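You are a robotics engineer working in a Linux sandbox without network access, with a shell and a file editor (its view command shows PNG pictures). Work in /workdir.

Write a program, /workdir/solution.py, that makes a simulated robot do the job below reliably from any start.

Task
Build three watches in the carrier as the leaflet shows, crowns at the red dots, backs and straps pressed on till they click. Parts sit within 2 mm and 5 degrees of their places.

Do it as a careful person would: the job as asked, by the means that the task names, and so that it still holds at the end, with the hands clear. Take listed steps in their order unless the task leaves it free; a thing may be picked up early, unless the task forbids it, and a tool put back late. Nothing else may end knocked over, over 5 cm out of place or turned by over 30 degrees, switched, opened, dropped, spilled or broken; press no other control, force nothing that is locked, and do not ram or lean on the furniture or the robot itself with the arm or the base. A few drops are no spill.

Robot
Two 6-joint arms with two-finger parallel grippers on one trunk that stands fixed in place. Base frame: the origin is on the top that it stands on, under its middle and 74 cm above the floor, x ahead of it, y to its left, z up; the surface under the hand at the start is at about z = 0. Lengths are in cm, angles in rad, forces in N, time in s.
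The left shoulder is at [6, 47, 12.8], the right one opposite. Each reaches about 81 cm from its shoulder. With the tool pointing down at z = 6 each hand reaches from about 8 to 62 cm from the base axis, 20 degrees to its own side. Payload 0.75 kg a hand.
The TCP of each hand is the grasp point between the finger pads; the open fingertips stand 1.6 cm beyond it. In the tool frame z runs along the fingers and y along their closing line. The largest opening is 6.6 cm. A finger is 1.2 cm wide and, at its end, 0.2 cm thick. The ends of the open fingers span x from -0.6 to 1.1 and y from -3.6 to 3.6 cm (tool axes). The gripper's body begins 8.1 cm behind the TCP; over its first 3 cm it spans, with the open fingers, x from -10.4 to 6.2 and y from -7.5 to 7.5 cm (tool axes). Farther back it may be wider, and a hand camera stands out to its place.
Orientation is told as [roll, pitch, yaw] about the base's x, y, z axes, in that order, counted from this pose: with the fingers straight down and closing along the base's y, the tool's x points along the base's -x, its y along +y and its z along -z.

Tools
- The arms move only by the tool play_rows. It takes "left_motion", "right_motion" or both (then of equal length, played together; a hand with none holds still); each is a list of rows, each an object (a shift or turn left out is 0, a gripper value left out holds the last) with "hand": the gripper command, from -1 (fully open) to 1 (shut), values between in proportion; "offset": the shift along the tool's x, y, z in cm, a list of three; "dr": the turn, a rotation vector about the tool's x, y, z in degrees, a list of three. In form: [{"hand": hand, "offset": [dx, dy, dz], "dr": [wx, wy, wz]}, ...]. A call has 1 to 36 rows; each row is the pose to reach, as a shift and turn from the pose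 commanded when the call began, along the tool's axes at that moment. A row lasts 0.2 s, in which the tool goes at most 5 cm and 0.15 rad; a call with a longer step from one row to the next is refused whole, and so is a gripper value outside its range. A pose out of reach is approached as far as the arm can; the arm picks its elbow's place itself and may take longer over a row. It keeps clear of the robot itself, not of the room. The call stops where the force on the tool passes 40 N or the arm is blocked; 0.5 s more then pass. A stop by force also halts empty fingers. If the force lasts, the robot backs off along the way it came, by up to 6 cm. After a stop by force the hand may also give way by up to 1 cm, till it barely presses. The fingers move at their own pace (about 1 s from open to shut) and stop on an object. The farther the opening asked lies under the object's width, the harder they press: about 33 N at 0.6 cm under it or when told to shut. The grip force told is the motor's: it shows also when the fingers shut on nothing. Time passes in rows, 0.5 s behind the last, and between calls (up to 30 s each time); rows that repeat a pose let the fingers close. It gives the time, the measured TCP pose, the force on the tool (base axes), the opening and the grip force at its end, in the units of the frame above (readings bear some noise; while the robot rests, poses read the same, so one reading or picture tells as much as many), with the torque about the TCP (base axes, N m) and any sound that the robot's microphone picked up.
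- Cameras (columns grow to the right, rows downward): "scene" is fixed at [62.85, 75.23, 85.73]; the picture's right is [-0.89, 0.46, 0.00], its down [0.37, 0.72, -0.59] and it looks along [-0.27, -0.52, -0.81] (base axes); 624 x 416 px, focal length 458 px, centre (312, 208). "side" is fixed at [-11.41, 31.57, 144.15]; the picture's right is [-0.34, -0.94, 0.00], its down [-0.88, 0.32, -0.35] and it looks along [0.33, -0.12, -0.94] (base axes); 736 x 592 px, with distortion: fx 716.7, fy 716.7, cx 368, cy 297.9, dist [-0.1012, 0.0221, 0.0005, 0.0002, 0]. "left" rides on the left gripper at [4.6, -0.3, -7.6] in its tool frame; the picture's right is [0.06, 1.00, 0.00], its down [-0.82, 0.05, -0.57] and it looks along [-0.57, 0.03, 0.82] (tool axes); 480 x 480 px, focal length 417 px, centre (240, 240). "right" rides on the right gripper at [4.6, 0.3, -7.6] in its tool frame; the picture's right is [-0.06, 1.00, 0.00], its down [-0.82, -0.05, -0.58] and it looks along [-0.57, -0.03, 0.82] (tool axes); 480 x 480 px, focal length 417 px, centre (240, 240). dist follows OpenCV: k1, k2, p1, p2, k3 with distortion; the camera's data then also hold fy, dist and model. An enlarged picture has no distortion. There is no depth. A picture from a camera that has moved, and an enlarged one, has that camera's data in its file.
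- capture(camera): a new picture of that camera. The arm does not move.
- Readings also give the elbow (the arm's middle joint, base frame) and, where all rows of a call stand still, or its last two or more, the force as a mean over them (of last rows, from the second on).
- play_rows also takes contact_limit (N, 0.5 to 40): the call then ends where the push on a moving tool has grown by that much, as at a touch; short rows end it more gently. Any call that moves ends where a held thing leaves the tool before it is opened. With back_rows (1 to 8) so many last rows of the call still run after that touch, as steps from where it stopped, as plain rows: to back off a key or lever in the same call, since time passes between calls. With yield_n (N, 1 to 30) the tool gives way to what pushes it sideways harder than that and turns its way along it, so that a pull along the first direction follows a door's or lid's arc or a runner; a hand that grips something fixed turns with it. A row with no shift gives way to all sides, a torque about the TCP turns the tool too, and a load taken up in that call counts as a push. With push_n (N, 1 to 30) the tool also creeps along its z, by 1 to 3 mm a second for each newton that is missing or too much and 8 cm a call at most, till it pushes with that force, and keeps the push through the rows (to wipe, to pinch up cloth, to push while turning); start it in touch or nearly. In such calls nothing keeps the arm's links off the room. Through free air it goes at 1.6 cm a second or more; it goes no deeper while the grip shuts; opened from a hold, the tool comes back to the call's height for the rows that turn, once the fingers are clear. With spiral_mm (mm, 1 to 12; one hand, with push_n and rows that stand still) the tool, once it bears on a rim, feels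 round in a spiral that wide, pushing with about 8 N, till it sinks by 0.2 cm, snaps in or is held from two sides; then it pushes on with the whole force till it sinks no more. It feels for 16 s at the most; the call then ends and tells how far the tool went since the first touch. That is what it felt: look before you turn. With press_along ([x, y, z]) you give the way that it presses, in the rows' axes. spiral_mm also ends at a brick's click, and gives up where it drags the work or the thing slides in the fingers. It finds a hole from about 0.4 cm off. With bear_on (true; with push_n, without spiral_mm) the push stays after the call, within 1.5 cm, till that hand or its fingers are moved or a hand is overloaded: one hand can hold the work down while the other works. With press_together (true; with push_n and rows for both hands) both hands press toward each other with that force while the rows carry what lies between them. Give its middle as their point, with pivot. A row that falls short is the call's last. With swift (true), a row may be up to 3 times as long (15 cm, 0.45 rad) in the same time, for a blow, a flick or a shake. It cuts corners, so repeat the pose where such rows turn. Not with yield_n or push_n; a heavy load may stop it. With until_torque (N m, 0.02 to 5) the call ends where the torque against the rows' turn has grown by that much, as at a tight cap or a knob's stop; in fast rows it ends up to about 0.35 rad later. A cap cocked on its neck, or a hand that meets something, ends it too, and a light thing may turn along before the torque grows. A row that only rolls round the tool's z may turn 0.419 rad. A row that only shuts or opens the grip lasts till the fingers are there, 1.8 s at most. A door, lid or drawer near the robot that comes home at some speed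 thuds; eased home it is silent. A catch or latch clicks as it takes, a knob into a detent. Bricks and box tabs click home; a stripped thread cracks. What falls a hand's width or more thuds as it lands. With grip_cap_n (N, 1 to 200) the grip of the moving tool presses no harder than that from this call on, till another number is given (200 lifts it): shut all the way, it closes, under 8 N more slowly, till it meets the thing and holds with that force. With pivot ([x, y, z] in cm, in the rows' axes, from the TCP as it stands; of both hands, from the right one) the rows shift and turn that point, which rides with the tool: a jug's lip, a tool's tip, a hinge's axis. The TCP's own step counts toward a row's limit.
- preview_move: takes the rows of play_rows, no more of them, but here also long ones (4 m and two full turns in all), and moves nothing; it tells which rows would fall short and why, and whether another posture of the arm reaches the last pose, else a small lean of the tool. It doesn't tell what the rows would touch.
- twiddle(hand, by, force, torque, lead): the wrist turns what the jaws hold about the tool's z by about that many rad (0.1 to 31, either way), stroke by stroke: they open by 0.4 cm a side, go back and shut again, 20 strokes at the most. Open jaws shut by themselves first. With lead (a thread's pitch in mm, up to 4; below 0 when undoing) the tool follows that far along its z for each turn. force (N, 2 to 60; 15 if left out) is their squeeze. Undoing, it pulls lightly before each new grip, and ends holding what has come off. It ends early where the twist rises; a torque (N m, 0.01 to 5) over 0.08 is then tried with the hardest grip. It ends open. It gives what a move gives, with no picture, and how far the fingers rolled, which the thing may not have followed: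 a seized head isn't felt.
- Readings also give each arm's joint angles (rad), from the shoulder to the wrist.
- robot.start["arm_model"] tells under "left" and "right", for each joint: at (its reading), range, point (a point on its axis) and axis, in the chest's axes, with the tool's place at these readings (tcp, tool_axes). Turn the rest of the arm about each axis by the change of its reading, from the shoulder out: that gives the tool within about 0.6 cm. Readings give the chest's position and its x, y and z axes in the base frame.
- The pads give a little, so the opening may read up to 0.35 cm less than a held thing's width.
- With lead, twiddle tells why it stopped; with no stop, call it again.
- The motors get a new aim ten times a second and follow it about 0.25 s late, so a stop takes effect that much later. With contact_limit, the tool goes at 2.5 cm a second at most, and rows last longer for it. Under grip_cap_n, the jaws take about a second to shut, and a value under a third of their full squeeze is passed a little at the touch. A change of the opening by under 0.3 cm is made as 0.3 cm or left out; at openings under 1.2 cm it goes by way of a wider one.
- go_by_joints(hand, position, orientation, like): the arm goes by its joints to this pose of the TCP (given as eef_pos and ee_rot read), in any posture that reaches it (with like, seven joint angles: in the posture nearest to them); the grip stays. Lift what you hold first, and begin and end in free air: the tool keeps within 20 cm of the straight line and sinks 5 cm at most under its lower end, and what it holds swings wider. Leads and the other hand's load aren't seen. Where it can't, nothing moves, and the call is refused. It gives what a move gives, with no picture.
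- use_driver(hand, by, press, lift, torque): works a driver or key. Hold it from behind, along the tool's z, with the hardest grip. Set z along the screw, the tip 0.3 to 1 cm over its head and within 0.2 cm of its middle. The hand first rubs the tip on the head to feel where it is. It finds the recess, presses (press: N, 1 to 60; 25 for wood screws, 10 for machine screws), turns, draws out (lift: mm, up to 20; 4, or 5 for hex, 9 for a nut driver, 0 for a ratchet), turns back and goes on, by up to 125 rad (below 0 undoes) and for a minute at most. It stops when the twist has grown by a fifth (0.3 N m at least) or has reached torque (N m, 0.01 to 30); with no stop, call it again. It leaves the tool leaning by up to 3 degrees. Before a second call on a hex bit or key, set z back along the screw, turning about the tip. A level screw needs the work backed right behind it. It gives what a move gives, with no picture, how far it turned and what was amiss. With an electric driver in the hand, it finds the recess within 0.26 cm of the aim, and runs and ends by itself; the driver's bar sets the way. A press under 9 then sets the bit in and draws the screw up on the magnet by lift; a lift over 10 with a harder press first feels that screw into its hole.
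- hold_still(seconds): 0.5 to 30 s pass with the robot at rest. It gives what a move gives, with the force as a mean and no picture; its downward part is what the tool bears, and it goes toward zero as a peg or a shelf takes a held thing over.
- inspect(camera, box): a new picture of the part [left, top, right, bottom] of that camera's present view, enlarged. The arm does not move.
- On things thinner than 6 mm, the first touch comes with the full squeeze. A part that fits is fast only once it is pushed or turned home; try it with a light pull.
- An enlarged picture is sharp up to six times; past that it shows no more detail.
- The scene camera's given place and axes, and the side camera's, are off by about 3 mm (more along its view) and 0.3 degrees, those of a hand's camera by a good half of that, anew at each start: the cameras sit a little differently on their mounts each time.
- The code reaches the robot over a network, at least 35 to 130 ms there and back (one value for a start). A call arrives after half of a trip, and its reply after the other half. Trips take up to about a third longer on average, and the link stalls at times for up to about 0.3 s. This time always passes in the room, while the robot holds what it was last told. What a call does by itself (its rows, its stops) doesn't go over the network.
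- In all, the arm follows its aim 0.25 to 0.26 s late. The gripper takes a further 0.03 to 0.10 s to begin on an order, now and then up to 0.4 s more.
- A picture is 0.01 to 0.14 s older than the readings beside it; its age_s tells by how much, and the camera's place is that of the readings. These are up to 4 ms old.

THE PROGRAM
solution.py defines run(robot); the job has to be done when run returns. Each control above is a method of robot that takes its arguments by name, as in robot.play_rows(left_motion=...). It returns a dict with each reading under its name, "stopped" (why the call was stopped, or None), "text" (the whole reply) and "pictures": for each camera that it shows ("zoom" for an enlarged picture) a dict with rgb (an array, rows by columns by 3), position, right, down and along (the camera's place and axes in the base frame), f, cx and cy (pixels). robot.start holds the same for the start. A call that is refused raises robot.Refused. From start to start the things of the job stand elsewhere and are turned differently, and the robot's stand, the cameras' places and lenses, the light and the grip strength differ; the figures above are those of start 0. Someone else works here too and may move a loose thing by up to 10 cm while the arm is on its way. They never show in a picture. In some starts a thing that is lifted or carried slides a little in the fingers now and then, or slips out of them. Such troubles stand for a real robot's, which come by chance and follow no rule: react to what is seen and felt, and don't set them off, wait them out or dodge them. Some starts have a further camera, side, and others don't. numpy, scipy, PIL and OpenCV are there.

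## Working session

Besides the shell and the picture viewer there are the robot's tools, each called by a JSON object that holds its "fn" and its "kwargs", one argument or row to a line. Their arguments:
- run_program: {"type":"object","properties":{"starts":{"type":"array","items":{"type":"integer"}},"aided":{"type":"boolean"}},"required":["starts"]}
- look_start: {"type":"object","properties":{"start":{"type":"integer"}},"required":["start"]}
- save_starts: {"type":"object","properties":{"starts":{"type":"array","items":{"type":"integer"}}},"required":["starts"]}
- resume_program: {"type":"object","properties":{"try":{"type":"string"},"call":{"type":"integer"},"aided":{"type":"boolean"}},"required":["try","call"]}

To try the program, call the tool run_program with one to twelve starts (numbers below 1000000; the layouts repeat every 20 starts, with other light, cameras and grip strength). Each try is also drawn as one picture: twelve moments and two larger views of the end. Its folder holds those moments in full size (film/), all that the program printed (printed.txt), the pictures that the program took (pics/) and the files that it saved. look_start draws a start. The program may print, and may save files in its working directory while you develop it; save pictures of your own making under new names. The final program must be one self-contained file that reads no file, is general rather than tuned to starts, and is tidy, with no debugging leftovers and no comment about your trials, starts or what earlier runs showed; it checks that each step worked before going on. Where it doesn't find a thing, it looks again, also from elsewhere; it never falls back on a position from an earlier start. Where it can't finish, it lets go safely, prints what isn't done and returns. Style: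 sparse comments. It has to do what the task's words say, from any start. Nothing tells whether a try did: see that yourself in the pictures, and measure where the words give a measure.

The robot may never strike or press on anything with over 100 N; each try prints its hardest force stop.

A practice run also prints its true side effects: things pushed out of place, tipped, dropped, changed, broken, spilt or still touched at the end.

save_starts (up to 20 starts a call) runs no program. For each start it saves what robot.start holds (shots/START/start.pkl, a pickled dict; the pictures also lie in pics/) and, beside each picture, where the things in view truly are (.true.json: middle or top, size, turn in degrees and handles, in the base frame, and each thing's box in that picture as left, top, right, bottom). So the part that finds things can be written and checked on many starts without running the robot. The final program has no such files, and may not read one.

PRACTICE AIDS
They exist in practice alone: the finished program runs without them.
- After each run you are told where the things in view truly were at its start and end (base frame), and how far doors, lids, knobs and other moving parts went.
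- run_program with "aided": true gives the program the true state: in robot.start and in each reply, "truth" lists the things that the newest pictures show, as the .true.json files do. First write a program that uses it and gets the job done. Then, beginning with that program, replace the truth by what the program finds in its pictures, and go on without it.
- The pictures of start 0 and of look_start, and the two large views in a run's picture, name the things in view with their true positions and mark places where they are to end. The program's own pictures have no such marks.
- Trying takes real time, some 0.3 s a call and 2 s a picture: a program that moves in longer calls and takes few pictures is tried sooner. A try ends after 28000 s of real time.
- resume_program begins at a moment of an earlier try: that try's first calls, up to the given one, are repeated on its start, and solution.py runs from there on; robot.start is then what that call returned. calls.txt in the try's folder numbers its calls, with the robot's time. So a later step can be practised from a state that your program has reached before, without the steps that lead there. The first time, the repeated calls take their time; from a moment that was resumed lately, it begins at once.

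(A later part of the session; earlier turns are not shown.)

```bash
cd /workdir && cat src/a_geom.py src/b_view.py
```

```text
import re
from collections import Counter
from functools import lru_cache
from itertools import chain

import cv2
import numpy as np
from scipy.spatial.transform import Rotation

inv = np.linalg.inv
norm = np.linalg.norm
DOWN = np.diag([-1.0, 1.0, -1.0])


# ---------------------------------------------------------------- poses (4 x 4, cm)

def pose(p=(0, 0, 0), R=None):
    T = np.eye(4)
    T[:3, 3] = p
    if R is not None:
        T[:3, :3] = R
    return T


def turn(w):
    return Rotation.from_rotvec(w).as_matrix()


def turn_of(R):
    return Rotation.from_matrix(R[:3, :3]).as_rotvec()


def flat(x=0.0, y=0.0, z=0.0, yaw=0.0):
    return pose((x, y, z), turn([0, 0, yaw]))


def step_pose(v):
    return pose(v[:3], turn(v[3:]))


def step_of(T):
    return np.r_[T[:3, 3], turn_of(T)]


def yaw_of(T):
    return np.arctan2(T[1, 0] - T[0, 1], T[0, 0] + T[1, 1])


def tilt_of(T):
    return np.arccos(np.clip(T[2, 2], -1, 1))


def wrap(a):
    return (a + np.pi) % (2 * np.pi) - np.pi


def apply(T, X):
    return np.asarray(X, float) @ T[:3, :3].T + T[:3, 3]


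def unit(v):
    return v / np.maximum(norm(v, axis=-1, keepdims=True), 1e-9)


# ---------------------------------------------------------------- shapes

def rect(x0, x1, y0, y1):
    return np.array([[x0, y0], [x1, y0], [x1, y1], [x0, y1]], float)


def rounded(a, b, r, n=4, at=(0, 0)):
    ang = np.linspace(0, np.pi / 2, n + 1)
    return np.array([[sx * (a - r) + r * np.cos(t + k * np.pi / 2), sy * (b - r) + r * np.sin(t + k * np.pi / 2)]
                     for k, (sx, sy) in enumerate([(1, 1), (-1, 1), (-1, -1), (1, -1)]) for t in ang]) + at


def disc(x, y, r, n=12):
    ang = np.arange(n) * 2 * np.pi / n
    return np.c_[x + r * np.cos(ang), y + r * np.sin(ang)]


def raised(outline, z):
    return np.c_[outline, np.full(len(outline), z)]


class Shape:
    """A union of convex solids, each with a material."""

    def __init__(self):
        self.solids, self.edges, self.planes = [], [], None

    def loft(self, rings, material, sharp=True):
        rings = np.array(rings, float)
        middle = rings.mean((0, 1))
        nxt = np.roll(rings, -1, 1)
        sides = unit(np.cross(nxt[1:] - rings[:-1], rings[1:] - nxt[:-1]))
        mids = (rings[1:] + rings[:-1] + nxt[1:] + nxt[:-1]) / 4
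        sides *= np.sign(((mids - middle) * sides).sum(-1, keepdims=True))
        caps = unit(np.cross(rings[[0, -1]] - middle, nxt[[0, -1]] - middle).sum(1))
        caps *= np.sign(((rings[[0, -1]].mean(1) - middle) * caps).sum(-1, keepdims=True))
        normals = np.vstack([sides.reshape(-1, 3), caps])
        on = np.vstack([mids.reshape(-1, 3), rings[[0, -1]].mean(1)])
        self.solids.append((normals, (normals * on).sum(1), rings.reshape(-1, 3), material))
        if sharp:
            n = rings.shape[1]
            faces = np.concatenate([np.tile(caps[0], (1, n, 1)), sides, np.tile(caps[1], (1, n, 1))])
            self.edges.append(np.stack([rings, nxt, faces[:-1], faces[1:]], 2).reshape(-1, 4, 3))
            self.edges.append(np.stack([rings[:-1], rings[1:], np.roll(sides, 1, 1), sides], 2).reshape(-1, 4, 3))
        return self

    def prism(self, outline, z0, z1, material, sharp=True):
        return self.loft([raised(outline, z0), raised(outline, z1)], material, sharp)

    def label(self, outline, z, material):
        self.prism(outline, z - 0.01, z + 0.003, material)
        self.edges[-2:] = [self.edges[-2][len(outline):]]
        return self

    def ring(self, section, material):
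        """A closed wall; section holds, for each corner of its cross-section, the outline that it follows."""
        section = np.array(section).transpose(1, 0, 2)
        for a, b in zip(section, np.roll(section, -1, 0)):
            self.loft([a, b], material)
            self.edges[-2:] = [self.edges[-1]]
        return self

    def lines(self):
        return np.concatenate(self.edges)

    def corners(self):
        return np.vstack([solid[2] for solid in self.solids])

    def join(self, other, T):
        """Add another shape, placed at T."""
        E, R = other.lines(), T[:3, :3]
        self.solids += [(normals @ R.T, offsets + normals @ R.T @ T[:3, 3], apply(T, corners), material)
                        for normals, offsets, corners, material in other.solids]
        self.edges.append(np.concatenate([apply(T, E[:, :2]), E[:, 2:] @ R.T], 1))
        return self

    def holds(self, X):
        """Which of the points X lie inside."""
        if self.planes is None:
            most = max(len(solid[1]) for solid in self.solids)
            self.planes = np.array([np.resize(np.c_[normals, -offsets], (most, 4)) for normals, offsets, _, _ in self.solids])
        return (self.planes @ np.c_[X, np.ones(len(X))].T < 0).all(1).any(0)


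# ---------------------------------------------------------------- fitting shapes to pictures

PAINT = {'mat': (60, 110, 150), 'plate': (92, 95, 104), 'tray': (135, 135, 142), 'gold': (212, 172, 98),
         'dot': (205, 35, 40), 'black': (38, 38, 41), 'white': (228, 226, 222), 'pink': (242, 152, 175),
         'screen': (150, 150, 156), 'flex': (225, 145, 30), 'pcb': (150, 28, 42), 'steel': (185, 183, 186),
         'tape': (205, 168, 15), 'lens': (25, 26, 30), 'green': (60, 180, 90), 'diode': (140, 148, 170),
         'foil': (185, 183, 186), 'mirror': (100, 100, 104), 'glass': (30, 30, 34), 'finger': (40, 40, 44),
         'other': (205, 205, 210)}
MATERIALS = list(PAINT)
COLOURS = np.array(list(PAINT.values()), float)
PLATE_PAINT, TRAY, BLACK, TAPE, FOIL, MIRROR, FINGER, OTHER = map(
    MATERIALS.index, ('plate', 'tray', 'black', 'tape', 'foil', 'mirror', 'finger', 'other'))


class Picture:
    def __init__(self, data):
        self.rgb = np.asarray(data['rgb'])[..., :3].astype(np.uint8)
        self.f = float(data['f'])
        self.centre = np.array([data['cx'], data['cy']], float) - 0.5
        self.size = np.array(self.rgb.shape[1::-1])
        u, _, vt = np.linalg.svd(np.array([data['right'], data['down'], data['along']], float).T)
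        self.told = pose(data['position'], u @ vt)

    def project(self, Y):
        return Y[..., :2] / np.maximum(Y[..., 2:], 0.5) * self.f + self.centre

    def rays(self, uv):
        uv = np.asarray(uv, float)
        return np.concatenate([(uv - self.centre) / self.f, np.ones(uv.shape[:-1] + (1,))], -1)

    def inside(self, uv, margin=0):
        return ((uv >= margin) & (uv <= self.size - 1 - margin)).all(-1)

    @lru_cache(8)
    def smooth(self, sigma):
        return cv2.GaussianBlur(self.rgb.astype(np.float32), (0, 0), sigma)

    def sample(self, uv, sigma=0.8):
        grid = uv.reshape(len(uv), -1, 2).astype(np.float32)
        got = cv2.remap(self.smooth(sigma), grid, None, cv2.INTER_LINEAR, borderMode=cv2.BORDER_REPLICATE)
        return got.reshape(uv.shape[:-1] + (3,))


def cast(pic, scene, uv, ground):
    """What the pixels uv see of scene, a list of (shape, pose in the camera): depth, material, normal, index."""
    rays = pic.rays(uv)
    depth = np.full(len(uv), 1e4)
    material = np.full(len(uv), MATERIALS.index(ground))
    normal = np.tile(scene[0][1][:3, 2], (len(uv), 1))
    owner = np.full(len(uv), -1)
    for index, (shape, M) in enumerate(scene):
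        eye = -M[:3, :3].T @ M[:3, 3]
        dirs = rays @ M[:3, :3]
        for normals, offsets, corners, name in shape.solids:
            Y = apply(M, corners)
            if Y[:, 2].min() > 0.5:
                box = pic.project(Y)
                near = np.flatnonzero(((uv >= box.min(0)) & (uv <= box.max(0))).all(1))
            else:
                near = np.arange(len(uv))
            if not len(near):
                continue
            slope = dirs[near] @ normals.T
            t = (offsets - normals @ eye) / np.where(np.abs(slope) < 1e-9, 1e-9, slope)
            enter = np.where(slope < 0, t, -1e9)
            first = enter.max(1)
            hit = (first < np.where(slope < 0, 1e9, t).min(1)) & (first > 0) & (first < depth[near])
            at = near[hit]
            depth[at], material[at], owner[at] = first[hit], MATERIALS.index(name), index
            normal[at] = normals[enter[hit].argmax(1)] @ M[:3, :3].T
    return depth, material, normal, owner


class Marks:
    """Points on the edges of scene[0] that the picture should show, with the change of colour across them."""

    def __init__(self, pic, scene, ground, creases=False, fingers=False):
        shape, M = scene[0]
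        E = shape.lines()
        eye = -M[:3, :3].T @ M[:3, 3]
        facing = (((eye - E[:, 0])[:, None] * E[:, 2:]).sum(-1) > 0).any(1)
        A, B = apply(M, E[:, 0]), apply(M, E[:, 1])
        length = norm(pic.project(A) - pic.project(B), axis=1)
        gap = np.clip(length[facing].sum() / 400, 3, 6)
        count = np.where(facing & (length > 2.5) & (np.maximum(A[:, 2], B[:, 2]) > 2),
                         np.clip(np.round(length / gap), 1, 150), 0).astype(int)
        edge = np.repeat(np.arange(len(E)), count)
        t = (np.arange(len(edge)) - np.repeat(np.cumsum(count) - count, count) + 0.5) / count[edge]
        Y = A[edge] + t[:, None] * (B - A)[edge]
        keep = pic.inside(pic.project(Y), 4) & (Y[:, 2] > 2)
        edge, t, Y = edge[keep], t[keep], Y[keep]
        uv = pic.project(Y)
        along = unit(pic.project(Y + 0.01 * unit(B - A)[edge]) - uv)
        across = along[:, ::-1] * [1, -1]
        wide = 4 + pic.f / 140
        probes = [uv + k * across for k in (-0.3, 0.3, -2.0, 2.0, -wide, wide)]
        depth, material, normal, owner = (a.reshape((6, len(uv)) + a.shape[1:])
                                          for a in cast(pic, scene, np.concatenate(probes), ground))
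        slack = 0.02 + 3 * Y[:, 2] / pic.f
        keep = (depth[:2].min(0) > Y[:, 2] - slack) & (owner[:2] == 0).any(0) & (material[:4] != OTHER).all(0)
        if not fingers:
            keep &= (material != FINGER).all(0)
        crease = material[0] == material[1]
        bent = ((normal[0] * normal[1]).sum(1) < 0.8) | (np.abs(depth[0] - depth[1]) > 0.15)
        colours = COLOURS[material[2:4]]
        change = colours[1] - colours[0]
        crease |= norm(change, axis=1) < 22
        # The light on a steep face is unknown, so there only the change of hue counts.
        steep = normal[2:4] @ M[:3, 2] < 0.7
        own = unit(np.where(steep[0][:, None], colours[0], colours[1]))
        hue = change - own * (change * own).sum(1, keepdims=True)
        by_hue = steep.any(0) & (norm(hue, axis=1) > 30) & (not fingers)
        change = np.where(by_hue[:, None], hue, change)
        keep &= (~crease | (bent & creases)) & (material[0] == material[2]) & (material[1] == material[3])
        self.edge, self.t, self.crease = edge[keep], t[keep], crease[keep]
        self.X = (E[edge, 0] + t[:, None] * (E[edge, 1] - E[edge, 0]))[keep]
        self.across, self.along = across[keep], along[keep]
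        self.change = np.where(self.crease[:, None], 3 ** -0.5, unit(change[keep]))
        shiny = np.isin(material[2:4], (FOIL, MIRROR)).any(0) & (material[2:4] != TAPE).all(0)
        self.weight = np.where(shiny & (pic.f > 600), 0.15, np.where(by_hue, 0.4, 1.0))[keep]
        # Glossy black may look lighter than the grey beside it.
        self.glossy = (((material[2:4] == BLACK) & ~steep).any(0) & np.isin(material[2:4], (PLATE_PAINT, TRAY)).any(0))[keep]

    def strength(self, slope, pick=slice(None), crease=0.6):
        """How well the colour slopes (mark, place, rgb) match."""
        s = (slope * self.change[pick, None]).sum(-1)
        return np.where(self.crease[pick, None], crease * np.abs(s), np.where(self.glossy[pick, None], np.maximum(s, -0.6 * s), s))

    def seek(self, pic, M, reach):
        """Note the best edge within reach px of each mark: its place and its strength."""
        uv = pic.project(apply(M, self.X))
        sigma = 0.8 if reach < 6 else 1.4
        k = np.arange(-np.ceil(reach) - 2, np.ceil(reach) + 2.1, 1.0)
        line = uv[:, None] + k[None, :, None] * self.across[:, None]
        profile = sum(pic.sample(line + s * self.along[:, None], sigma) for s in (-2, 0, 2)) / 3
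        s = self.strength((profile[:, 2:] - profile[:, :-2]) / 2)
        left, mid, right, k = s[:, :-2], s[:, 1:-1], s[:, 2:], k[2:-2]
        peak = (mid >= left) & (mid > right) & (mid > 0)
        best = np.where(peak, mid * np.exp(-0.5 * (k / (0.8 * reach)) ** 2), 0).argmax(1)
        i = np.arange(len(uv)), best
        shift = k[best] + 0.5 * (left[i] - right[i]) / np.minimum(left[i] - 2 * mid[i] + right[i], -1e-6) * peak[i]
        self.found = uv + shift[:, None] * self.across
        self.clarity = np.where(peak[i] & pic.inside(self.found, 2), mid[i] * sigma / 0.8, 0)

    def pull(self, pic, M, reach):
        """The normal equations for a step of the shape, in its own axes, toward the edges that were found."""
        Y = apply(M, self.X)
        self.miss = ((self.found - pic.project(Y)) * self.across).sum(1)
        g = np.c_[self.across, -(self.across * Y[:, :2]).sum(1) / Y[:, 2]] * (pic.f / Y[:, 2:]) @ M[:3, :3]
        J = np.c_[g, np.cross(self.X, g)]
        trust = np.clip((self.clarity - 1.0) / 6, 0, 1) * self.weight
        w = trust / (1 + (self.miss / (0.3 * reach)) ** 2) ** 2 / (0.6 * reach) ** 2
        return J.T @ (J * w[:, None]), J.T @ (w * self.miss)

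    def result(self, M):
        self.good = (np.abs(self.miss) < 1.5) & (self.clarity > 2)
        sure = ~self.crease
        f = Fit(M, np.average(self.good[sure], weights=self.weight[sure]) if sure.any() else 0.0, int(self.good.sum()))
        f.marks, f.good, f.error = self, self.good, float(np.sqrt((self.miss[self.good] ** 2).mean())) if self.good.any() else 9.0  # DEBUG
        return f

    def slide(self, pic, M, reach):
        """The shift in the picture, up to reach px, at which the marks match best, and that match."""
        pick = np.arange(0, len(self.X), len(self.X) // 250 + 1)
        uv = pic.project(apply(M, self.X))
        best, score = np.zeros(2), 0.0
        while True:
            pitch = max(1.5, reach / 14)
            sigma = round(max(1.0, 0.6 * pitch), 1)
            k = np.arange(-np.ceil(reach / pitch), np.ceil(reach / pitch) + 0.1) * pitch
            shifts = best + np.stack(np.meshgrid(k, k), -1).reshape(-1, 2)
            at, n = uv[pick, None] + shifts, sigma * self.across[pick, None]
            s = np.tanh(self.strength(pic.sample(at + n, sigma) - pic.sample(at - n, sigma), pick, 0.3) / 45) * pic.inside(at)
            total = s.mean(0)
            best, score = shifts[total.argmax()], total.max()
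            if pitch <= 2.5:
                return best, score
            reach = 2.5 * pitch


class Fit:
    """A pose, with the share and the number of the marks that the picture bears out."""
    error = 9.0  # DEBUG

    def __init__(self, M, share=0.0, count=0):
        self.M, self.share, self.count = M, share, count


def best_of(fits):
    return max(fits, key=lambda f: f.count * f.share, default=Fit(None))


def fit(pic, shape, M0, doubt, others=(), ground='mat', slide=0, reach=8, creases=False, fingers=False):
    """Fit the pose of shape in the camera, from the guess M0 with the given doubts (own axes, cm and rad)."""
    M = M0.copy()
    prior = np.diag(1 / np.asarray(doubt, float) ** 2) if np.ndim(doubt) == 1 else inv(doubt)

    def look(crease):
        return Marks(pic, [(shape, M)] + list(others), ground, creases=crease, fingers=fingers)

    marks = look(False)
    if len(marks.X) < 8:
        return Fit(M0)
    if slide:
        shift, _ = marks.slide(pic, M, slide)
        M[:2, 3] += shift * apply(M, marks.X)[:, 2].mean() / pic.f
    reaches = [r for r in (16, 11, 8, 5.5, 4, 3, 2.5, 2.5) if r <= reach]
    for k, r in enumerate(reaches):
        if (k == 0 and slide) or r in (8, 4) or (creases and r == 3):
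            marks = look(creases and r <= 3)
            if len(marks.X) < 8:
                return Fit(M0)
        marks.seek(pic, M, r)
        for _ in range(3):
            H, g = marks.pull(pic, M, r)
            M = M @ step_pose(np.linalg.solve(H + prior, g - prior @ step_of(inv(M0) @ M)))
    return marks.result(M)
```

```bash
cd /workdir && cat src/c_parts.py src/c_search.py src/d_kin.py
```

```text
# ---------------------------------------------------------------- the things (own axes: x to the crown, z up)

TINTS = ('black', 'white', 'pink')
LANES = (-8.0, 0.0, 8.0)
CORNERS = ((1, 1), (1, -1), (-1, 1), (-1, -1))
PLATE = -0.37
FAR_EDGE = 14.8


def nest_shape(tint, x=0.0, s=None):
    s = (s or Shape()).prism(rect(x - 2.297, x + 2.297, -3.555, 3.555), PLATE, 0, 'gold')
    s.label(rect(x - 1.39, x + 1.39, -1.196, 1.196), 0, tint).label(disc(x + 2.9, 0, 0.326), PLATE, 'dot')
    for y in (5.536, -4.925, -8.015):
        s.prism(rect(x - 0.794, x + 0.794, y - 0.3, y + 0.3), PLATE, 0.645, 'gold')
    for k in CORNERS:
        s.prism(rect(2.08, 2.305, 1.095, 1.905) * k + [x, 0], 0, 0.375, 'gold')
        s.prism(rect(1.195, 1.905, 3.28, 3.507) * k + [x, 0], 0, 0.375, 'gold')
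    return s


def carrier_shape(tints):
    s = Shape().prism(rect(-12.46, 12.46, -12.46, FAR_EDGE), PLATE - 0.92, PLATE, 'plate')
    for x, tint in zip(LANES, tints):
        nest_shape(tint, x, s).prism(rect(x - 0.794, x + 0.794, 11.435, 12.035), PLATE, 0.645, 'gold')
        s.label(rect(x - 1.42, x + 1.42, 12.99, 14.64), PLATE, tint)
    return s


def case_shape(tint):
    def wall(inset, z):
        return raised(rounded(1.953 - inset, 2.302 - inset, 0.795 - inset), z)
    s = Shape().ring([wall(0, 0.24), wall(0, 0.99), wall(0.04, 1.05), wall(0.21, 1.05), wall(0.314, 0.94),
                      wall(0.314, 0.24)], tint)
    s.prism(rounded(1.85, 2.2, 0.7), 0.25, 0.295, tint, False)
    s.label(rect(-1.293, 1.293, -1.645, 1.645), 0.295, 'screen').label(rect(-0.3, 0.897, -1.248, -0.35), 0.3, 'flex')
    for k in CORNERS:
        s.prism(rect(1.16, 1.488, 2.15, 3.158) * k, 0.13, 0.94, tint)
    for k in CORNERS[:2]:
        s.prism(rect(-1.17, 1.17, 2.2, 3.105) * k, 0.16, 0.323, tint)
    s.loft([np.c_[np.full(12, x), disc(0, 0.635, 0.3)] for x in (1.93, 2.17)], 'other', False)
    return s.prism(np.array([[-1.7, 1.215], [-0.865, 2.05], [-1.55, 1.9]]), 0.29, 0.745, 'gold')


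def board_shape(_=None):
    def wall(inset, z):
        return raised(rounded(1.3 - inset, 1.5 - inset, 0.25 - inset, 2, (0, -0.35)), z)
    a, b, c, k = 1.588, 1.93, 0.298, 0.797
    outline = [[a, c - b], [a, b - c], [a - c, b], [k - a, b], [-a, b - k], [-a, c - b], [c - a, -b], [a - c, -b]]
    s = Shape().prism(np.array(outline), 0, 0.1, 'pcb')
    s.ring([wall(0, 0.1), wall(0, 0.36), wall(0.045, 0.42), wall(0.1, 0.42), wall(0.2, 0.3), wall(0.2, 0.1)], 'black')
    s.prism(rect(-1.2, 1.2, -1.75, 1.05), 0.1, 0.12, 'black', False)
    for y in -0.9 + 0.39 * np.arange(6):
        s.label(rect(1.372, 1.56, y - 0.12, y + 0.12), 0.1, 'gold')
    plug = rect(-0.595, 1.0, 1.24, 1.795)
    return s.prism(plug, 0.1, 0.315, 'black', False).label(plug, 0.315, 'steel')


def cell_shape(_=None):
    top = rect(-1.045, 1.045, -1.251, 1.251)
    s = Shape().prism(top, 0.03, 0.35, 'mirror', False).label(top, 0.35, 'foil')
    return s.label(rect(-0.966, 0.966, 0.79, 1.184), 0.4, 'tape')


def back_shape(tint):
    s = Shape().prism(rounded(1.9, 2.25, 0.745), 0.256, 0.385, tint)
    s.loft([raised(disc(0, 0, 1.245, 24), 0.385), raised(disc(0, 0, 1.146, 24), 0.6)], 'lens')
    for k in (-0.4, 0.4):
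        s.label(rect(-0.114, 0.114, -0.114, 0.114) + [k, 0], 0.6, 'green')
        s.label(rect(-0.114, 0.114, -0.114, 0.114) + [0, k], 0.6, 'diode')
    return s


def watch_shape(tint):
    return case_shape(tint).join(back_shape(tint), pose((0, 0, 0.78)))


def holed_shape(tint):
    s = Shape().prism(rect(-1.083, 1.083, 0.025, 0.74), 0.07, 0.598, tint)
    s.prism(np.vstack([rounded(1.091, 11.87, 0.9)[:10], [[-1.091, 0.65], [1.091, 0.65]]]), 0.285, 0.6, tint)
    return with_holes(s, tint, 0.6)


def with_holes(s, tint, z):
    for k in range(8):
        s.label(rect(-0.2, 0.2, -0.1, 0.1) + [0, 5.575 + 0.7 * k], z, 'tray' if tint == 'black' else 'black')
    return s


def buckle_shape(tint):
    s = Shape().prism(rect(-1.083, 1.083, -0.74, -0.025), 0.07, 0.598, tint)
    s.prism(rect(-1.091, 1.091, -7.83, -0.65), 0.31, 0.6, tint).prism(rect(-1.27, 1.27, -7.11, -6.46), 0.18, 0.8, tint)
    for x in (-1.25, 0, 1.25):
        s.prism(rect(x - 0.12, x + 0.12, -9.0, -7.5), 0.35, 0.6, 'other', False)
    return s.prism(rect(-1.25, 1.25, -9.15, -8.9), 0.35, 0.6, 'other', False)


def finger_shape(opening, length=5.636):
    """Both fingers, from the point midway between their ends, in the tool's axes."""
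    s = Shape()
    tip = rect(-0.505, 0.505, 0.002, 0.153)
    root = tip + (rect(-2.39, 1.685, 0.506, 2.484) - tip) * length / 5.636
    for k in CORNERS[:2]:
        s.loft([raised((tip + [0, opening / 2]) * k, 0), raised((root + [0, opening / 2]) * k, -length)], 'finger')
    return s


def underside_shape(kind, tint):
    upper = shape_of(kind, tint)
    s = Shape().join(upper, pose((0, 0, upper.corners()[:, 2].max()), DOWN))
    if kind == 'case':
        s.loft([raised(rounded(1.953, 2.302, 0.795), 0.81), raised(rounded(1.75, 2.1, 0.6), 1.05)], tint, False)
        s.label(rounded(1.66, 2.0, 0.5), 1.05, 'glass')
    elif kind == 'cell':
        s.label(rect(-1.045, 1.045, -1.251, 1.251), 0.375, 'white')
    elif kind == 'back':
        s.prism(rounded(1.6, 1.95, 0.48), 0.34, 0.6, tint)
    elif kind == 'holed':
        with_holes(s, tint, 0.318)
    return s


@lru_cache(None)
def shape_of(kind, tint=None):
    if kind.endswith(' under'):
        return underside_shape(kind.split()[0], tint)
    return {'carrier': carrier_shape, 'nest': nest_shape, 'case': case_shape, 'board': board_shape, 'cell': cell_shape,
            'back': back_shape, 'watch': watch_shape, 'buckle': buckle_shape, 'holed': holed_shape}[kind](tint)


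# ---------------------------------------------------------------- finding things in a picture

GRAIN = 4.0
SLANT = np.radians(33)
SIGNS = {'nest': ('gold', 'round'), 'case': ('flex', 'screen'), 'board': ('pcb', 'black'), 'cell': ('tape', 'foil'),
         'back': ('green', 'lens')}


def tints_of(kind):
    return (None,) if kind.startswith(('board', 'cell')) else TINTS


@lru_cache(None)
def bounds(kind):
    corners = shape_of(kind, tints_of(kind)[-1]).corners()
    return np.array([corners.min(0), corners.max(0)])


@lru_cache(None)
def pattern(kind, yaw):
    """The materials that a map of the ground shows round a thing's middle; -1 where it is not."""
    half = int(norm(np.ptp(bounds(kind), axis=0)) / 2 * GRAIN) + 4
    k = np.arange(-2 * half - 0.5, 2 * half + 1) / (2 * GRAIN)
    grid = np.stack(np.meshgrid(k, k, [0.0], indexing='ij'), -1).reshape(-1, 3)
    along = np.array([np.sin(SLANT), 0, -np.cos(SLANT)])
    pic = Picture({'rgb': np.zeros((1, 1, 3)), 'f': 1e3, 'cx': 0, 'cy': 0, 'position': -100 * along,
                   'right': [0, 1, 0], 'down': np.cross(along, [0, 1, 0]), 'along': along})
    M = inv(pic.told) @ flat(yaw=yaw) @ pose(-bounds(kind).mean(0))
    uv = pic.project(apply(inv(pic.told), grid))
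    _, material, _, owner = cast(pic, [(shape_of(kind, tints_of(kind)[-1]), M)], uv, 'mat')
    return np.where(owner < 0, -1, material).reshape(len(k), len(k))


def ground_map(pic, z):
    """The picture laid flat at height z, with the hidden parts filled in smoothly, and the map's pose."""
    height = pic.eye[2, 3] - z
    corner = flat(*pic.eye[:2, 3], z, np.arctan2(pic.eye[1, 2], pic.eye[0, 2])) @ pose((-1, -0.95 * height, 0))
    grid = np.stack(np.meshgrid(np.arange(0, 1.75 * height, 1 / GRAIN), np.arange(0, 1.9 * height, 1 / GRAIN), [0.0],
                                indexing='ij'), -1)[:, :, 0]
    uv = pic.project(apply(inv(pic.eye) @ corner, grid))
    seen = pic.inside(uv) & (cast(pic, pic.blocked, uv.reshape(-1, 2), 'mat')[3] < 0).reshape(uv.shape[:2])
    seen = cv2.erode(seen.astype(np.float32), np.ones((3, 3)))[..., None]
    image = pic.sample(uv, round(float(np.clip(0.3 * pic.f / (1.3 * height * GRAIN), 0.7, 2.5)), 1)) * seen
    fill = cv2.GaussianBlur(image, (0, 0), 6) / (cv2.GaussianBlur(seen, (0, 0), 6)[..., None] + 1e-4)
    return image + fill * (1 - seen), seen[..., 0], corner


def candidates(pic, kind, ground, z, heading, most=7):
    """The tints and poses at which the colours of a thing standing at height z correlate best with the picture."""
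    image, seen, corner = ground_map(pic, z + bounds(kind)[:, 2].mean())
    planes = [np.ascontiguousarray(image[..., c]) - 128 for c in range(3)]
    square = sum(p * p for p in planes)
    count = 60 if np.ptp(bounds(kind)[:, 1]) > 8 else 30
    yaws = [yaw for yaw in np.arange(count) * 2 * np.pi / count
            if heading is None or abs(wrap(yaw + yaw_of(corner) - heading)) < 0.9]
    scores = []
    for yaw in yaws:
        material = pattern(kind, yaw)
        size = (len(material) // 2,) * 2
        weight = cv2.dilate((material >= 0).astype(np.float32), disc_kernel(4))
        weight = cv2.resize(weight, size, interpolation=cv2.INTER_AREA)
        weight /= weight.sum()
        variance = cv2.filter2D(square, -1, weight) - sum(cv2.filter2D(p, -1, weight) ** 2 for p in planes)
        spread = np.sqrt(np.maximum(variance, 0) + 60) / (cv2.filter2D(seen, -1, weight) ** 2 + 1e-3)
        for tint in tints_of(kind):
            colours = np.vstack([COLOURS, PAINT[ground]]).astype(np.float32)
            colours[MATERIALS.index('pink')] = PAINT[tint or 'pink']
            wanted = cv2.resize(colours[material], size, interpolation=cv2.INTER_AREA)
            wanted -= (wanted * weight[..., None]).sum((0, 1))
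            wanted *= weight[..., None] / np.sqrt((wanted ** 2 * weight[..., None]).sum())
            scores.append(sum(cv2.filter2D(p, -1, wanted[..., c]) for c, p in enumerate(planes)) / spread)
    scores = np.array(scores)
    best = scores.max(0)
    peaks = np.argwhere((best == cv2.dilate(best, disc_kernel(6))) & (best > 0.3))
    for i, j in sorted(peaks, key=lambda at: -best[at[0], at[1]])[:most]:
        yaw, tint = divmod(scores[:, i, j].argmax(), len(tints_of(kind)))
        yield tints_of(kind)[tint], corner @ flat(i / GRAIN, j / GRAIN, 0, yaws[yaw])


def disc_kernel(r):
    return cv2.getStructuringElement(cv2.MORPH_ELLIPSE, (2 * r + 1, 2 * r + 1))


class Likeness:
    """Compares the picture with scene[0]: the part of it in view, the median colour on each material and round it,
    and how much of the picture's variance these colours explain."""

    def __init__(self, pic, scene):
        shape, M = scene[0]
        Y = apply(M, shape.corners())
        box, margin = pic.project(Y), 0.6 * pic.f / max(Y[:, 2].mean(), 5)
        low, high = np.clip([box.min(0) - margin, box.max(0) + margin], -pic.size, 2 * pic.size)
        pitch = max(0.7, np.sqrt(np.prod(high - low) / 6000))
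        uv = np.stack(np.meshgrid(*(np.arange(a, b + pitch, pitch) for a, b in zip(low, high))), -1)
        _, material, _, owner = cast(pic, scene[:1], uv.reshape(-1, 2), 'mat')
        material, own = material.reshape(uv.shape[:2]), owner.reshape(uv.shape[:2]) == 0
        clear = (cast(pic, scene, uv.reshape(-1, 2), 'mat')[3] <= 0).reshape(own.shape) & pic.inside(uv)
        near = (cv2.dilate(own.astype(np.uint8), disc_kernel(int(margin / pitch) + 1)) > 0) & clear
        self.shown = (own & clear).sum() / max(own.sum(), 1)
        rgb = pic.sample(uv)
        parts = {name: near & own & (material == k) for k, name in enumerate(MATERIALS)}
        parts['round'] = near & ~own
        self.colours = {name: np.median(rgb[at], 0) for name, at in parts.items() if at.sum() > 3}
        self.rosy = {name: np.percentile(rgb[parts[name]] @ [0.5, -1, 0.5], 70) for name in self.colours}
        self.match = 0.0
        if len(self.colours) > 1:
            drawn = rgb.copy()
            for name, colour in self.colours.items():
                drawn[parts[name]] = colour
            drawn = cv2.GaussianBlur(drawn, (0, 0), 1.0 / pitch)
            self.match = 1 - ((drawn - rgb)[near] ** 2).sum() / (rgb[near].var(0).sum() * near.sum() + 1)

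    def tint(self, name):
        if name not in self.colours or 'round' not in self.colours:
            return None
        if self.rosy[name] > 17:
            return 'pink'
        return 'white' if self.colours[name].sum() > 1.15 * self.colours['round'].sum() else 'black'

    def signed(self, kind):
        """Whether the thing's telltale colour is there."""
        a, b = SIGNS[kind]
        if a not in self.colours or b not in self.colours:
            return False
        seen, wanted = self.colours[a] - self.colours[b], np.subtract(PAINT[a], PAINT.get(b, 0))
        seen, wanted = seen - seen.mean(), unit(wanted - wanted.mean())
        return seen @ wanted > max(14, 0.8 * norm(seen))


def strap_length_fits(pic, kind, M, colours, tint):
    """Whether the strap's colour runs the whole length of this kind of strap, and no farther."""
    def off(y):
        at = np.stack(np.meshgrid([-0.7, -0.45, 0.45, 0.7], y + np.linspace(-0.4, 0.4, 5), [0.6]), -1).reshape(-1, 3)
        return np.mean(norm(pic.sample(pic.project(apply(M, at))) - colours[tint], axis=1))
    inside, beyond = ((0.7, 3, 5, 7, 9, 10.8), (-1.6, 13)) if kind == 'holed' else ((-0.7, -2.5, -4, -5.5), (1.2, -8.6))
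    worst, least = max(map(off, inside)), min(map(off, beyond))
    if DEBUG: DEBUG.note = '%.0f %.0f' % (worst, least)
    return least > max(1.2 * worst, 27)


def detect(pic, kind, ground, z, heading=None):
    """The things of a kind that the picture shows in full, each as (tint, pose, match); heading is about their yaw."""
    found = []
    middle = pose(bounds(kind).mean(0))

    def attempt(tint, at):
        f = fit(pic, shape_of(kind, tint), inv(pic.eye) @ at @ inv(middle), [1, 1, 1, 0.05, 0.05, 0.15],
                pic.blocked, ground, slide=0.9 * pic.f / norm((at - pic.eye)[:3, 3]), reach=5.5)
        return f, Likeness(pic, [(shape_of(kind, tint), f.M)] + pic.blocked)

    for tint, at in candidates(pic, kind, ground, z, heading):
        if any(norm((T @ middle - at)[:2, 3]) < 2 for _, T, _ in found):
            continue
        flips = (0, np.pi) if heading is None else (0,)
        f, like = max((attempt(tint, at @ flat(yaw=yaw)) for yaw in flips), key=lambda pair: pair[1].match)
        if tint and like.tint(tint) not in (tint, None):
            tint = like.tint(tint)
            f, like = attempt(tint, pic.eye @ f.M @ middle)
        T = pic.eye @ f.M
        ok = (like.shown > 0.85 and like.match > 0.3 and f.share > (0.5 if kind in ('board', 'case') else 0.73) and abs(T[2, 3] - z) < 5 and T[2, 2] > 0.95
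              and like.tint(tint) == tint
              and (like.signed(kind) if kind in SIGNS else strap_length_fits(pic, kind, f.M, like.colours, tint)))
        if DEBUG: DEBUG(kind, tint, ok, f, like, pic)
        if ok:
            found.append((tint, T, like.match))
    return found
DEBUG=None


# ---------------------------------------------------------------- arms

JOINTS = [0, 1, 3, 4, 5, 6]
TIP = pose((0.25, 0, 1.6))


def read_pose(reply, side):
    return pose(reply[side + '_eef_pos'], Rotation.from_euler('xyz', reply[side + '_ee_rot']).as_matrix() @ DOWN)


def apart(A, B):
    """The shift and turn (base axes) that lead from pose A to pose B."""
    return np.r_[B[:3, 3] - A[:3, 3], turn_of(B[:3, :3] @ A[:3, :3].T)]


class Chain:
    def __init__(self, start, side):
        model = start['arm_model'][side]
        chest = pose(start['chest position'], np.array(start['chest axes']).T)
        self.at = np.array(model['at'])[JOINTS]
        self.limits = np.array(model['range'])[JOINTS]
        self.points = apply(chest, np.array(model['point'])[JOINTS])
        self.axes = unit(np.array(model['axis'])[JOINTS]) @ chest[:3, :3].T
        u, _, vt = np.linalg.svd(np.array(model['tool_axes']).T)
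        self.tool = chest @ pose(model['tcp'], u @ vt)
        self.shoulder = self.points[1]

    def forward(self, q):
        T, points, axes = np.eye(4), [], []
        for point, axis, R in zip(self.points, self.axes, turn(self.axes * (q - self.at)[:, None])):
            points.append(apply(T, point))
            axes.append(T[:3, :3] @ axis)
            T = T @ pose(point - R @ point, R)
        T = T @ self.tool
        return T, np.c_[np.cross(axes, T[:3, 3] - np.array(points)), axes].T

    def solve(self, goal, q):
        """The joint angles near q that give goal, or None."""
        q = np.array(q, float)
        scale = np.array([1, 1, 1, 20, 20, 20.0])
        for _ in range(40):
            T, J = self.forward(q)
            miss, J = apart(T, goal) * scale, J * scale[:, None]
            if norm(miss) < 1e-4:
                return q
            dq = np.linalg.solve(J.T @ J + 0.05 * np.eye(6), J.T @ miss)
            q += dq * min(1, 0.4 / np.abs(dq).max())
        return None
```

```bash
cd /workdir && cat src/e_arm.py
```

```text
OPEN = 6.6
STIFFNESS = np.array([215, 215, 215, 27, 27, 27.0])


class Trouble(Exception):
    """A step did not work."""


def lifted(T, height):
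    return pose((0, 0, height)) @ T


def upright(x, y, z, yaw=0.0):
    return flat(x, y, z, yaw) @ pose(R=DOWN)


def leaning(hand, degrees):
    return hand @ pose(R=turn([0, -np.radians(degrees), 0]))


def heading_of(hand):
    return np.arctan2(-hand[0, 1], hand[1, 1])


class Arm:
    """One arm. Its hand pose is that of the point between the fingertips, levelled by what its camera has seen."""

    def __init__(self, robot, side, sounds):
        self.robot, self.side, self.sounds = robot, side, sounds
        self.sign = 1 if side == 'left' else -1
        self.chain = Chain(robot.start, side)
        self.levels, self.carriers, self.mounts = [], [], []
        self.trim = np.zeros((2, 6))
        self.sent = self.held = self.grasp = self.width = None
        self.parked = False
        self.take(robot.start)
        self.socket = inv(Picture(robot.start['pictures'][side]).told) @ self.read
        self.mount = self.socket @ TIP

    def listen(self, reply):
        heard = ' '.join(re.findall('heard:.*', reply.get('text', '')))
        self.sounds.update(re.findall('snap|pop', heard.replace('click', 'snap')))
        return reply

    def take(self, reply):
        self.reply = self.listen(reply)
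        self.opening, self.squeeze = reply[self.side + '_opening'], reply[self.side + '_grip_force']
        self.note(read_pose(reply, self.side), np.array(reply[self.side + '_joint angles'])[JOINTS])
        return reply

    def note(self, read, joints):
        q = self.chain.solve(read, joints)
        self.read, self.q = read, joints if q is None else q

    # The readings are off by a tilt that changes slowly from place to place.

    def level(self, at):
        if not self.levels:
            return np.eye(3)
        known = np.array(self.levels)
        weight = 1 / (((known[:, :2] - at[:2]) ** 2).sum(1) + 1) ** 2
        return turn([*(weight @ known[:, 2:] / weight.sum()), 0])

    def learn(self, pic, M):
        """Level the hand by a thing that lies flat, at M in the picture; gives the thing's pose."""
        tip = self.read @ TIP
        up = (tip @ inv(self.mount) @ M)[:3, 2]
        self.levels = [k for k in self.levels if norm(k[:2] - tip[:2, 3]) > 5]
        self.levels.append(np.r_[tip[:2, 3], np.arcsin([up[1], -up[0]])])
        pic.eye = self.hand @ inv(self.mount)
        T = pic.eye @ M
        return flat(*T[:3, 3], yaw_of(T))

    @property
    def hand(self):
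        tip = self.read @ TIP
        return pose(tip[:3, 3], self.level(tip[:3, 3]) @ tip[:3, :3])

    def reading_for(self, hand):
        return pose(hand[:3, 3], self.level(hand[:3, 3]).T @ hand[:3, :3]) @ inv(TIP)

    def carrier(self, near=None):
        """The carrier's pose as this arm saw it from the nearest place."""
        at = (self.hand if near is None else near)[:3, 3]
        return min(self.carriers, key=lambda k: norm(k[0] - at))[1]

    def note_carrier(self, T):
        at = self.hand[:3, 3]
        self.carriers = [k for k in self.carriers if norm(k[0] - at) > 5] + [(at, T)]

    def span(self, T):
        return norm((T[:3, 3] - self.chain.shoulder)[:2])

    def joints_for(self, hand):
        """The joint angles for a hand pose, with the wrist rolled the least from where it is; None if there are none."""
        goal = self.reading_for(hand)
        out = goal[:3, 3] - self.chain.shoulder
        base = -self.sign * np.arctan2(out[1], out[0])
        bend = np.interp(self.span(goal), [15, 35, 50, 58], [0, 1, 2, 3])
        seed = [base, 0.4 * bend - 0.4, 2.5 - 0.6 * bend, 0, 1.0 + 0.2 * bend,
                wrap(base + self.sign * yaw_of(goal @ pose(R=DOWN)))]
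        q = self.chain.solve(goal, seed)
        if q is None:
            return None
        q[5] = wrap(q[5])
        return q if (q > self.chain.limits[:, 0] + 0.03).all() and (q < self.chain.limits[:, 1] - 0.03).all() else None

    def friction(self, q):
        """How far each joint's aim must lead it to slide it down and to slide it up."""
        r = self.span(self.chain.forward(q)[0])
        down = [-2.5, np.interp(r, [20, 33, 45, 57], [-19, -33, -41, -51]), -14, -2, -4, -3]
        up = [3, np.interp(r, [20, 33, 45, 57], [3, -2, -5, -8]), 2, 3, 3, 3]
        return np.array([down, up]) * 1e-3 + self.trim

    def anchor(self):
        """Make the commanded pose a known one; the hand is in free air."""
        goal = lifted(self.read, 1.0)
        self.take(self.robot.go_by_joints(
            hand=self.side, position=goal[:3, 3].tolist(), like=list(self.reply[self.side + '_joint angles']),
            orientation=Rotation.from_matrix(goal[:3, :3] @ DOWN).as_euler('xyz').tolist()))
        self.sent = goal

    def play(self, aims, opening=None, **options):
        """Play rows through the joint aims."""
        rows, last = [], self.sent
        for T in (self.chain.forward(q)[0] for q in aims):
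            step = apart(last, T)
            count = int(max(norm(step[:3]) / 4.8, norm(step[3:]) / 0.145)) + 1
            for k in range(1, count + 1):
                rows.append(pose(last[:3, 3] + step[:3] * k / count, turn(step[3:] * k / count) @ last[:3, :3]))
            last = T
        for k in range(0, len(rows), 36):
            motion = [step_of(inv(self.sent) @ T) for T in rows[k:k + 36]]
            self.sent = rows[k:k + 36][-1]
            self.send(motion, opening, **options)
            if self.reply['stopped']:
                self.sent = None
                break
        return self.reply

    def send(self, steps, opening=None, **options):
        rows = [{'offset': [float(v) for v in s[:3]], 'dr': np.degrees(s[3:]).tolist()} for s in steps]
        if opening is not None:
            rows[0]['hand'] = float(np.clip(1 - opening / 3.3, -1, 1))
        return self.take(self.robot.play_rows(**{self.side + '_motion': rows}, **options))

    def fingers(self, opening, **options):
        self.send([np.zeros(6)] * 2, opening, **options)

    def follow(self, path, opening=None):
        """Run through the joint angles of path, with the aims led against sag and friction."""
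        path = np.vstack([self.q, path])
        lead = np.clip(np.diff(path, axis=0) / 3e-4, -1, 1)
        bands = np.array([self.friction(q) for q in path[1:]])
        aims = path[1:] + bands.mean(1) + lead * (bands[:, 1] - bands[:, 0]) / 2
        self.play([aims[0] - path[1] + path[0], *aims, aims[-1], path[-1] + bands[-1].mean(0)], opening)
        if self.sent is None:
            raise Trouble('the %s arm was stopped: %s' % (self.side, self.reply['stopped']))
        return lead[-1]

    def travel(self, goal, floor, opening=None):
        """Go up, across and down to the hand pose goal; floor gives the least height over a place."""
        end = self.joints_for(goal)
        if end is None:
            raise Trouble('the %s arm cannot reach %s' % (self.side, np.round(goal[:3, 3])))
        if self.sent is None:
            self.anchor()
        self.parked = False
        here, there = self.read[:3, 3], self.reading_for(goal)[:3, 3]
        start, shift = self.hand[:3, 3], goal[:3, 3] - self.hand[:3, 3]

        def lack(s):
            return max(0, floor(start[:2] + s * shift[:2]) - start[2] - s * shift[2])

        up, down = lack(0), lack(1)
        count = int(max(norm(there - here) / 3.0, abs(end[5] - self.q[5]) / 0.1)) + 3
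        across = (1 - np.cos(np.linspace(0, np.pi, count + 1)[1:])) / 4 + np.linspace(0, 0.5, count + 1)[1:]
        plan = [(0, up * s) for s in np.linspace(0, 1, int(np.ceil(up / 2.5)) + 1)[1:]]
        plan += [(s, lack(s)) for s in across]
        plan += [(1, down * s) for s in np.linspace(1, 0, int(np.ceil(down / 2)) + 1)[1:]]
        path, keep = [], min(self.span(self.read), self.span(goal), 22)
        for s, rise in plan:
            q = self.q + s * (end - self.q)
            T = pose(here + s * (there - here) + [0, 0, rise], self.chain.forward(q)[0][:3, :3])
            out = (T[:3, 3] - self.chain.shoulder) * [1, 1, 0]
            T[:3, 3] += unit(out) * max(0, keep - norm(out))
            found = self.chain.solve(T, q)
            path.append(np.clip(q if found is None else found, *(self.chain.limits + [0.02, -0.02]).T))
        self.follow(path, opening)
        if norm(self.hand[:3, 3] - goal[:3, 3]) > 2.5:
            self.sent = None
            raise Trouble('the %s arm fell short' % self.side)

    def step(self, goal, learn=True):
        """One straight move to the hand pose goal. The elbow, which is coarse, is spared where a slight lean will do."""
        target = self.reading_for(goal)
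        T, J = self.chain.forward(self.q)
        miss = apart(self.read @ TIP, target @ TIP)
        J[:3] += np.cross(J[3:].T, T[:3, :3] @ TIP[:3, 3]).T
        use, weight = [0, 1, 4, 5], np.array([1, 1, 1, 0.3, 0.3, 4])
        change = np.zeros(6)
        change[use] = np.linalg.lstsq(J[:, use] * weight[:, None], miss * weight, rcond=None)[0]
        if norm(miss[:3]) > 0.6 or norm((J @ change - miss)[3:]) > 0.016:
            q = self.chain.solve(target, self.q)
            if q is None:
                raise Trouble('the %s arm cannot reach' % self.side)
            change = q - self.q
        change *= np.abs(change) * np.maximum(norm(J[:3], axis=0), 3) > [0.02, 0.04, 0.02, 0.02, 0.02, 0.02]
        count = int(max(norm(miss[:3]) / 1.0, norm(miss[3:]) / 0.06)) + 1
        end = self.q + change
        lead = self.follow([self.q + change * k / count for k in range(1, count + 1)])
        if learn:
            short = np.clip(end - self.q, -0.005, 0.005)
            self.trim += short * np.where(np.outer([-1, 1], lead) > 0, 0.25, 0.06 * (lead != 0))
            self.trim = np.clip(self.trim, -0.008, 0.008)

    def settle(self, goal, across=0.15, height=0.2, tries=3, learn=True):
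        for k in range(tries + 1):
            miss = apart(self.hand, goal)
            if norm(miss[:2]) < across and abs(miss[2]) < height and norm(miss[3:]) < 0.02:
                return True
            if k < tries:
                self.step(goal, learn)
        return False

    def press(self, point, forces, sway=0.0):
        """Press straight down at a point of the hand, with each force in turn until it clicks.
        With sway, the wrist adds to the first force a sideways push that goes round."""
        T, J = self.chain.forward(self.q)
        J = J[:3] + np.cross(J[3:].T, T[:3, :3] @ apply(TIP, point)).T
        give = 0.01 * self.level(self.hand[:3, 3]) @ J / STIFFNESS
        band = self.friction(self.q)
        rest = self.q + band.mean(0)
        slide = rest + [0, np.ptp(band[:, 1]) / 2, 0, 0, 0, 0]
        angles = np.arange(16 if sway else 0) * np.pi / 4
        circle = sway * np.c_[np.cos(angles), np.sin(angles)] @ give[:2] * [1, 0, 0, 1, 1, 0]
        last = 0
        for force in forces:
            ramp = [slide - give[2] * f for f in (*np.arange(last, force, 3), force)]
            self.play([*ramp, *(() if last else ramp[-1] + circle), ramp[-1], ramp[-1]])
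            last = force
            if self.sounds['snap'] or self.sent is None or self.reply[self.side + '_contact_force'][2] > 36:
                break
        if self.sent is not None:
            self.play([rest - give[2] * last * s for s in (0.75, 0.5, 0.25, 0, 0)])

    def look(self):
        pic = Picture(self.listen(self.robot.capture(camera=self.side))['pictures'][self.side])
        self.note(pic.told @ self.socket, self.q)
        if len(self.mounts) < 3 and self.opening > 6.4:
            told = self.socket @ TIP
            found = max((fit(pic, finger_shape(OPEN), told @ pose((0, 0, z)), [0.3] * 3 + [0.003] * 3, slide=25,
                             reach=16, fingers=True) for z in (-0.3, 0.3)), key=lambda f: f.count)
            if found.share > 0.75:
                self.mounts.append(step_of(inv(told) @ found.M))
                self.mount = told @ step_pose(np.median(self.mounts, 0))
        pic.eye = self.hand @ inv(self.mount)
        pic.blocked = [(finger_shape(self.opening, 8), self.mount)]
        return pic

    def enlarge(self, pic, at, size):
        """An enlarged picture, size cm wide, round the point at of pic's camera."""
        half = int(np.clip(size / 2 * pic.f / at[2], 42, 200))
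        u, v = np.clip(np.round(pic.project(at)), half, pic.size - half).astype(int).tolist()
        reply = self.listen(self.robot.inspect(camera=self.side, box=[u - half, v - half, u + half, v + half]))
        zoom = Picture(reply['pictures']['zoom'])
        zoom.eye, zoom.blocked = pic.eye, pic.blocked
        return zoom
```

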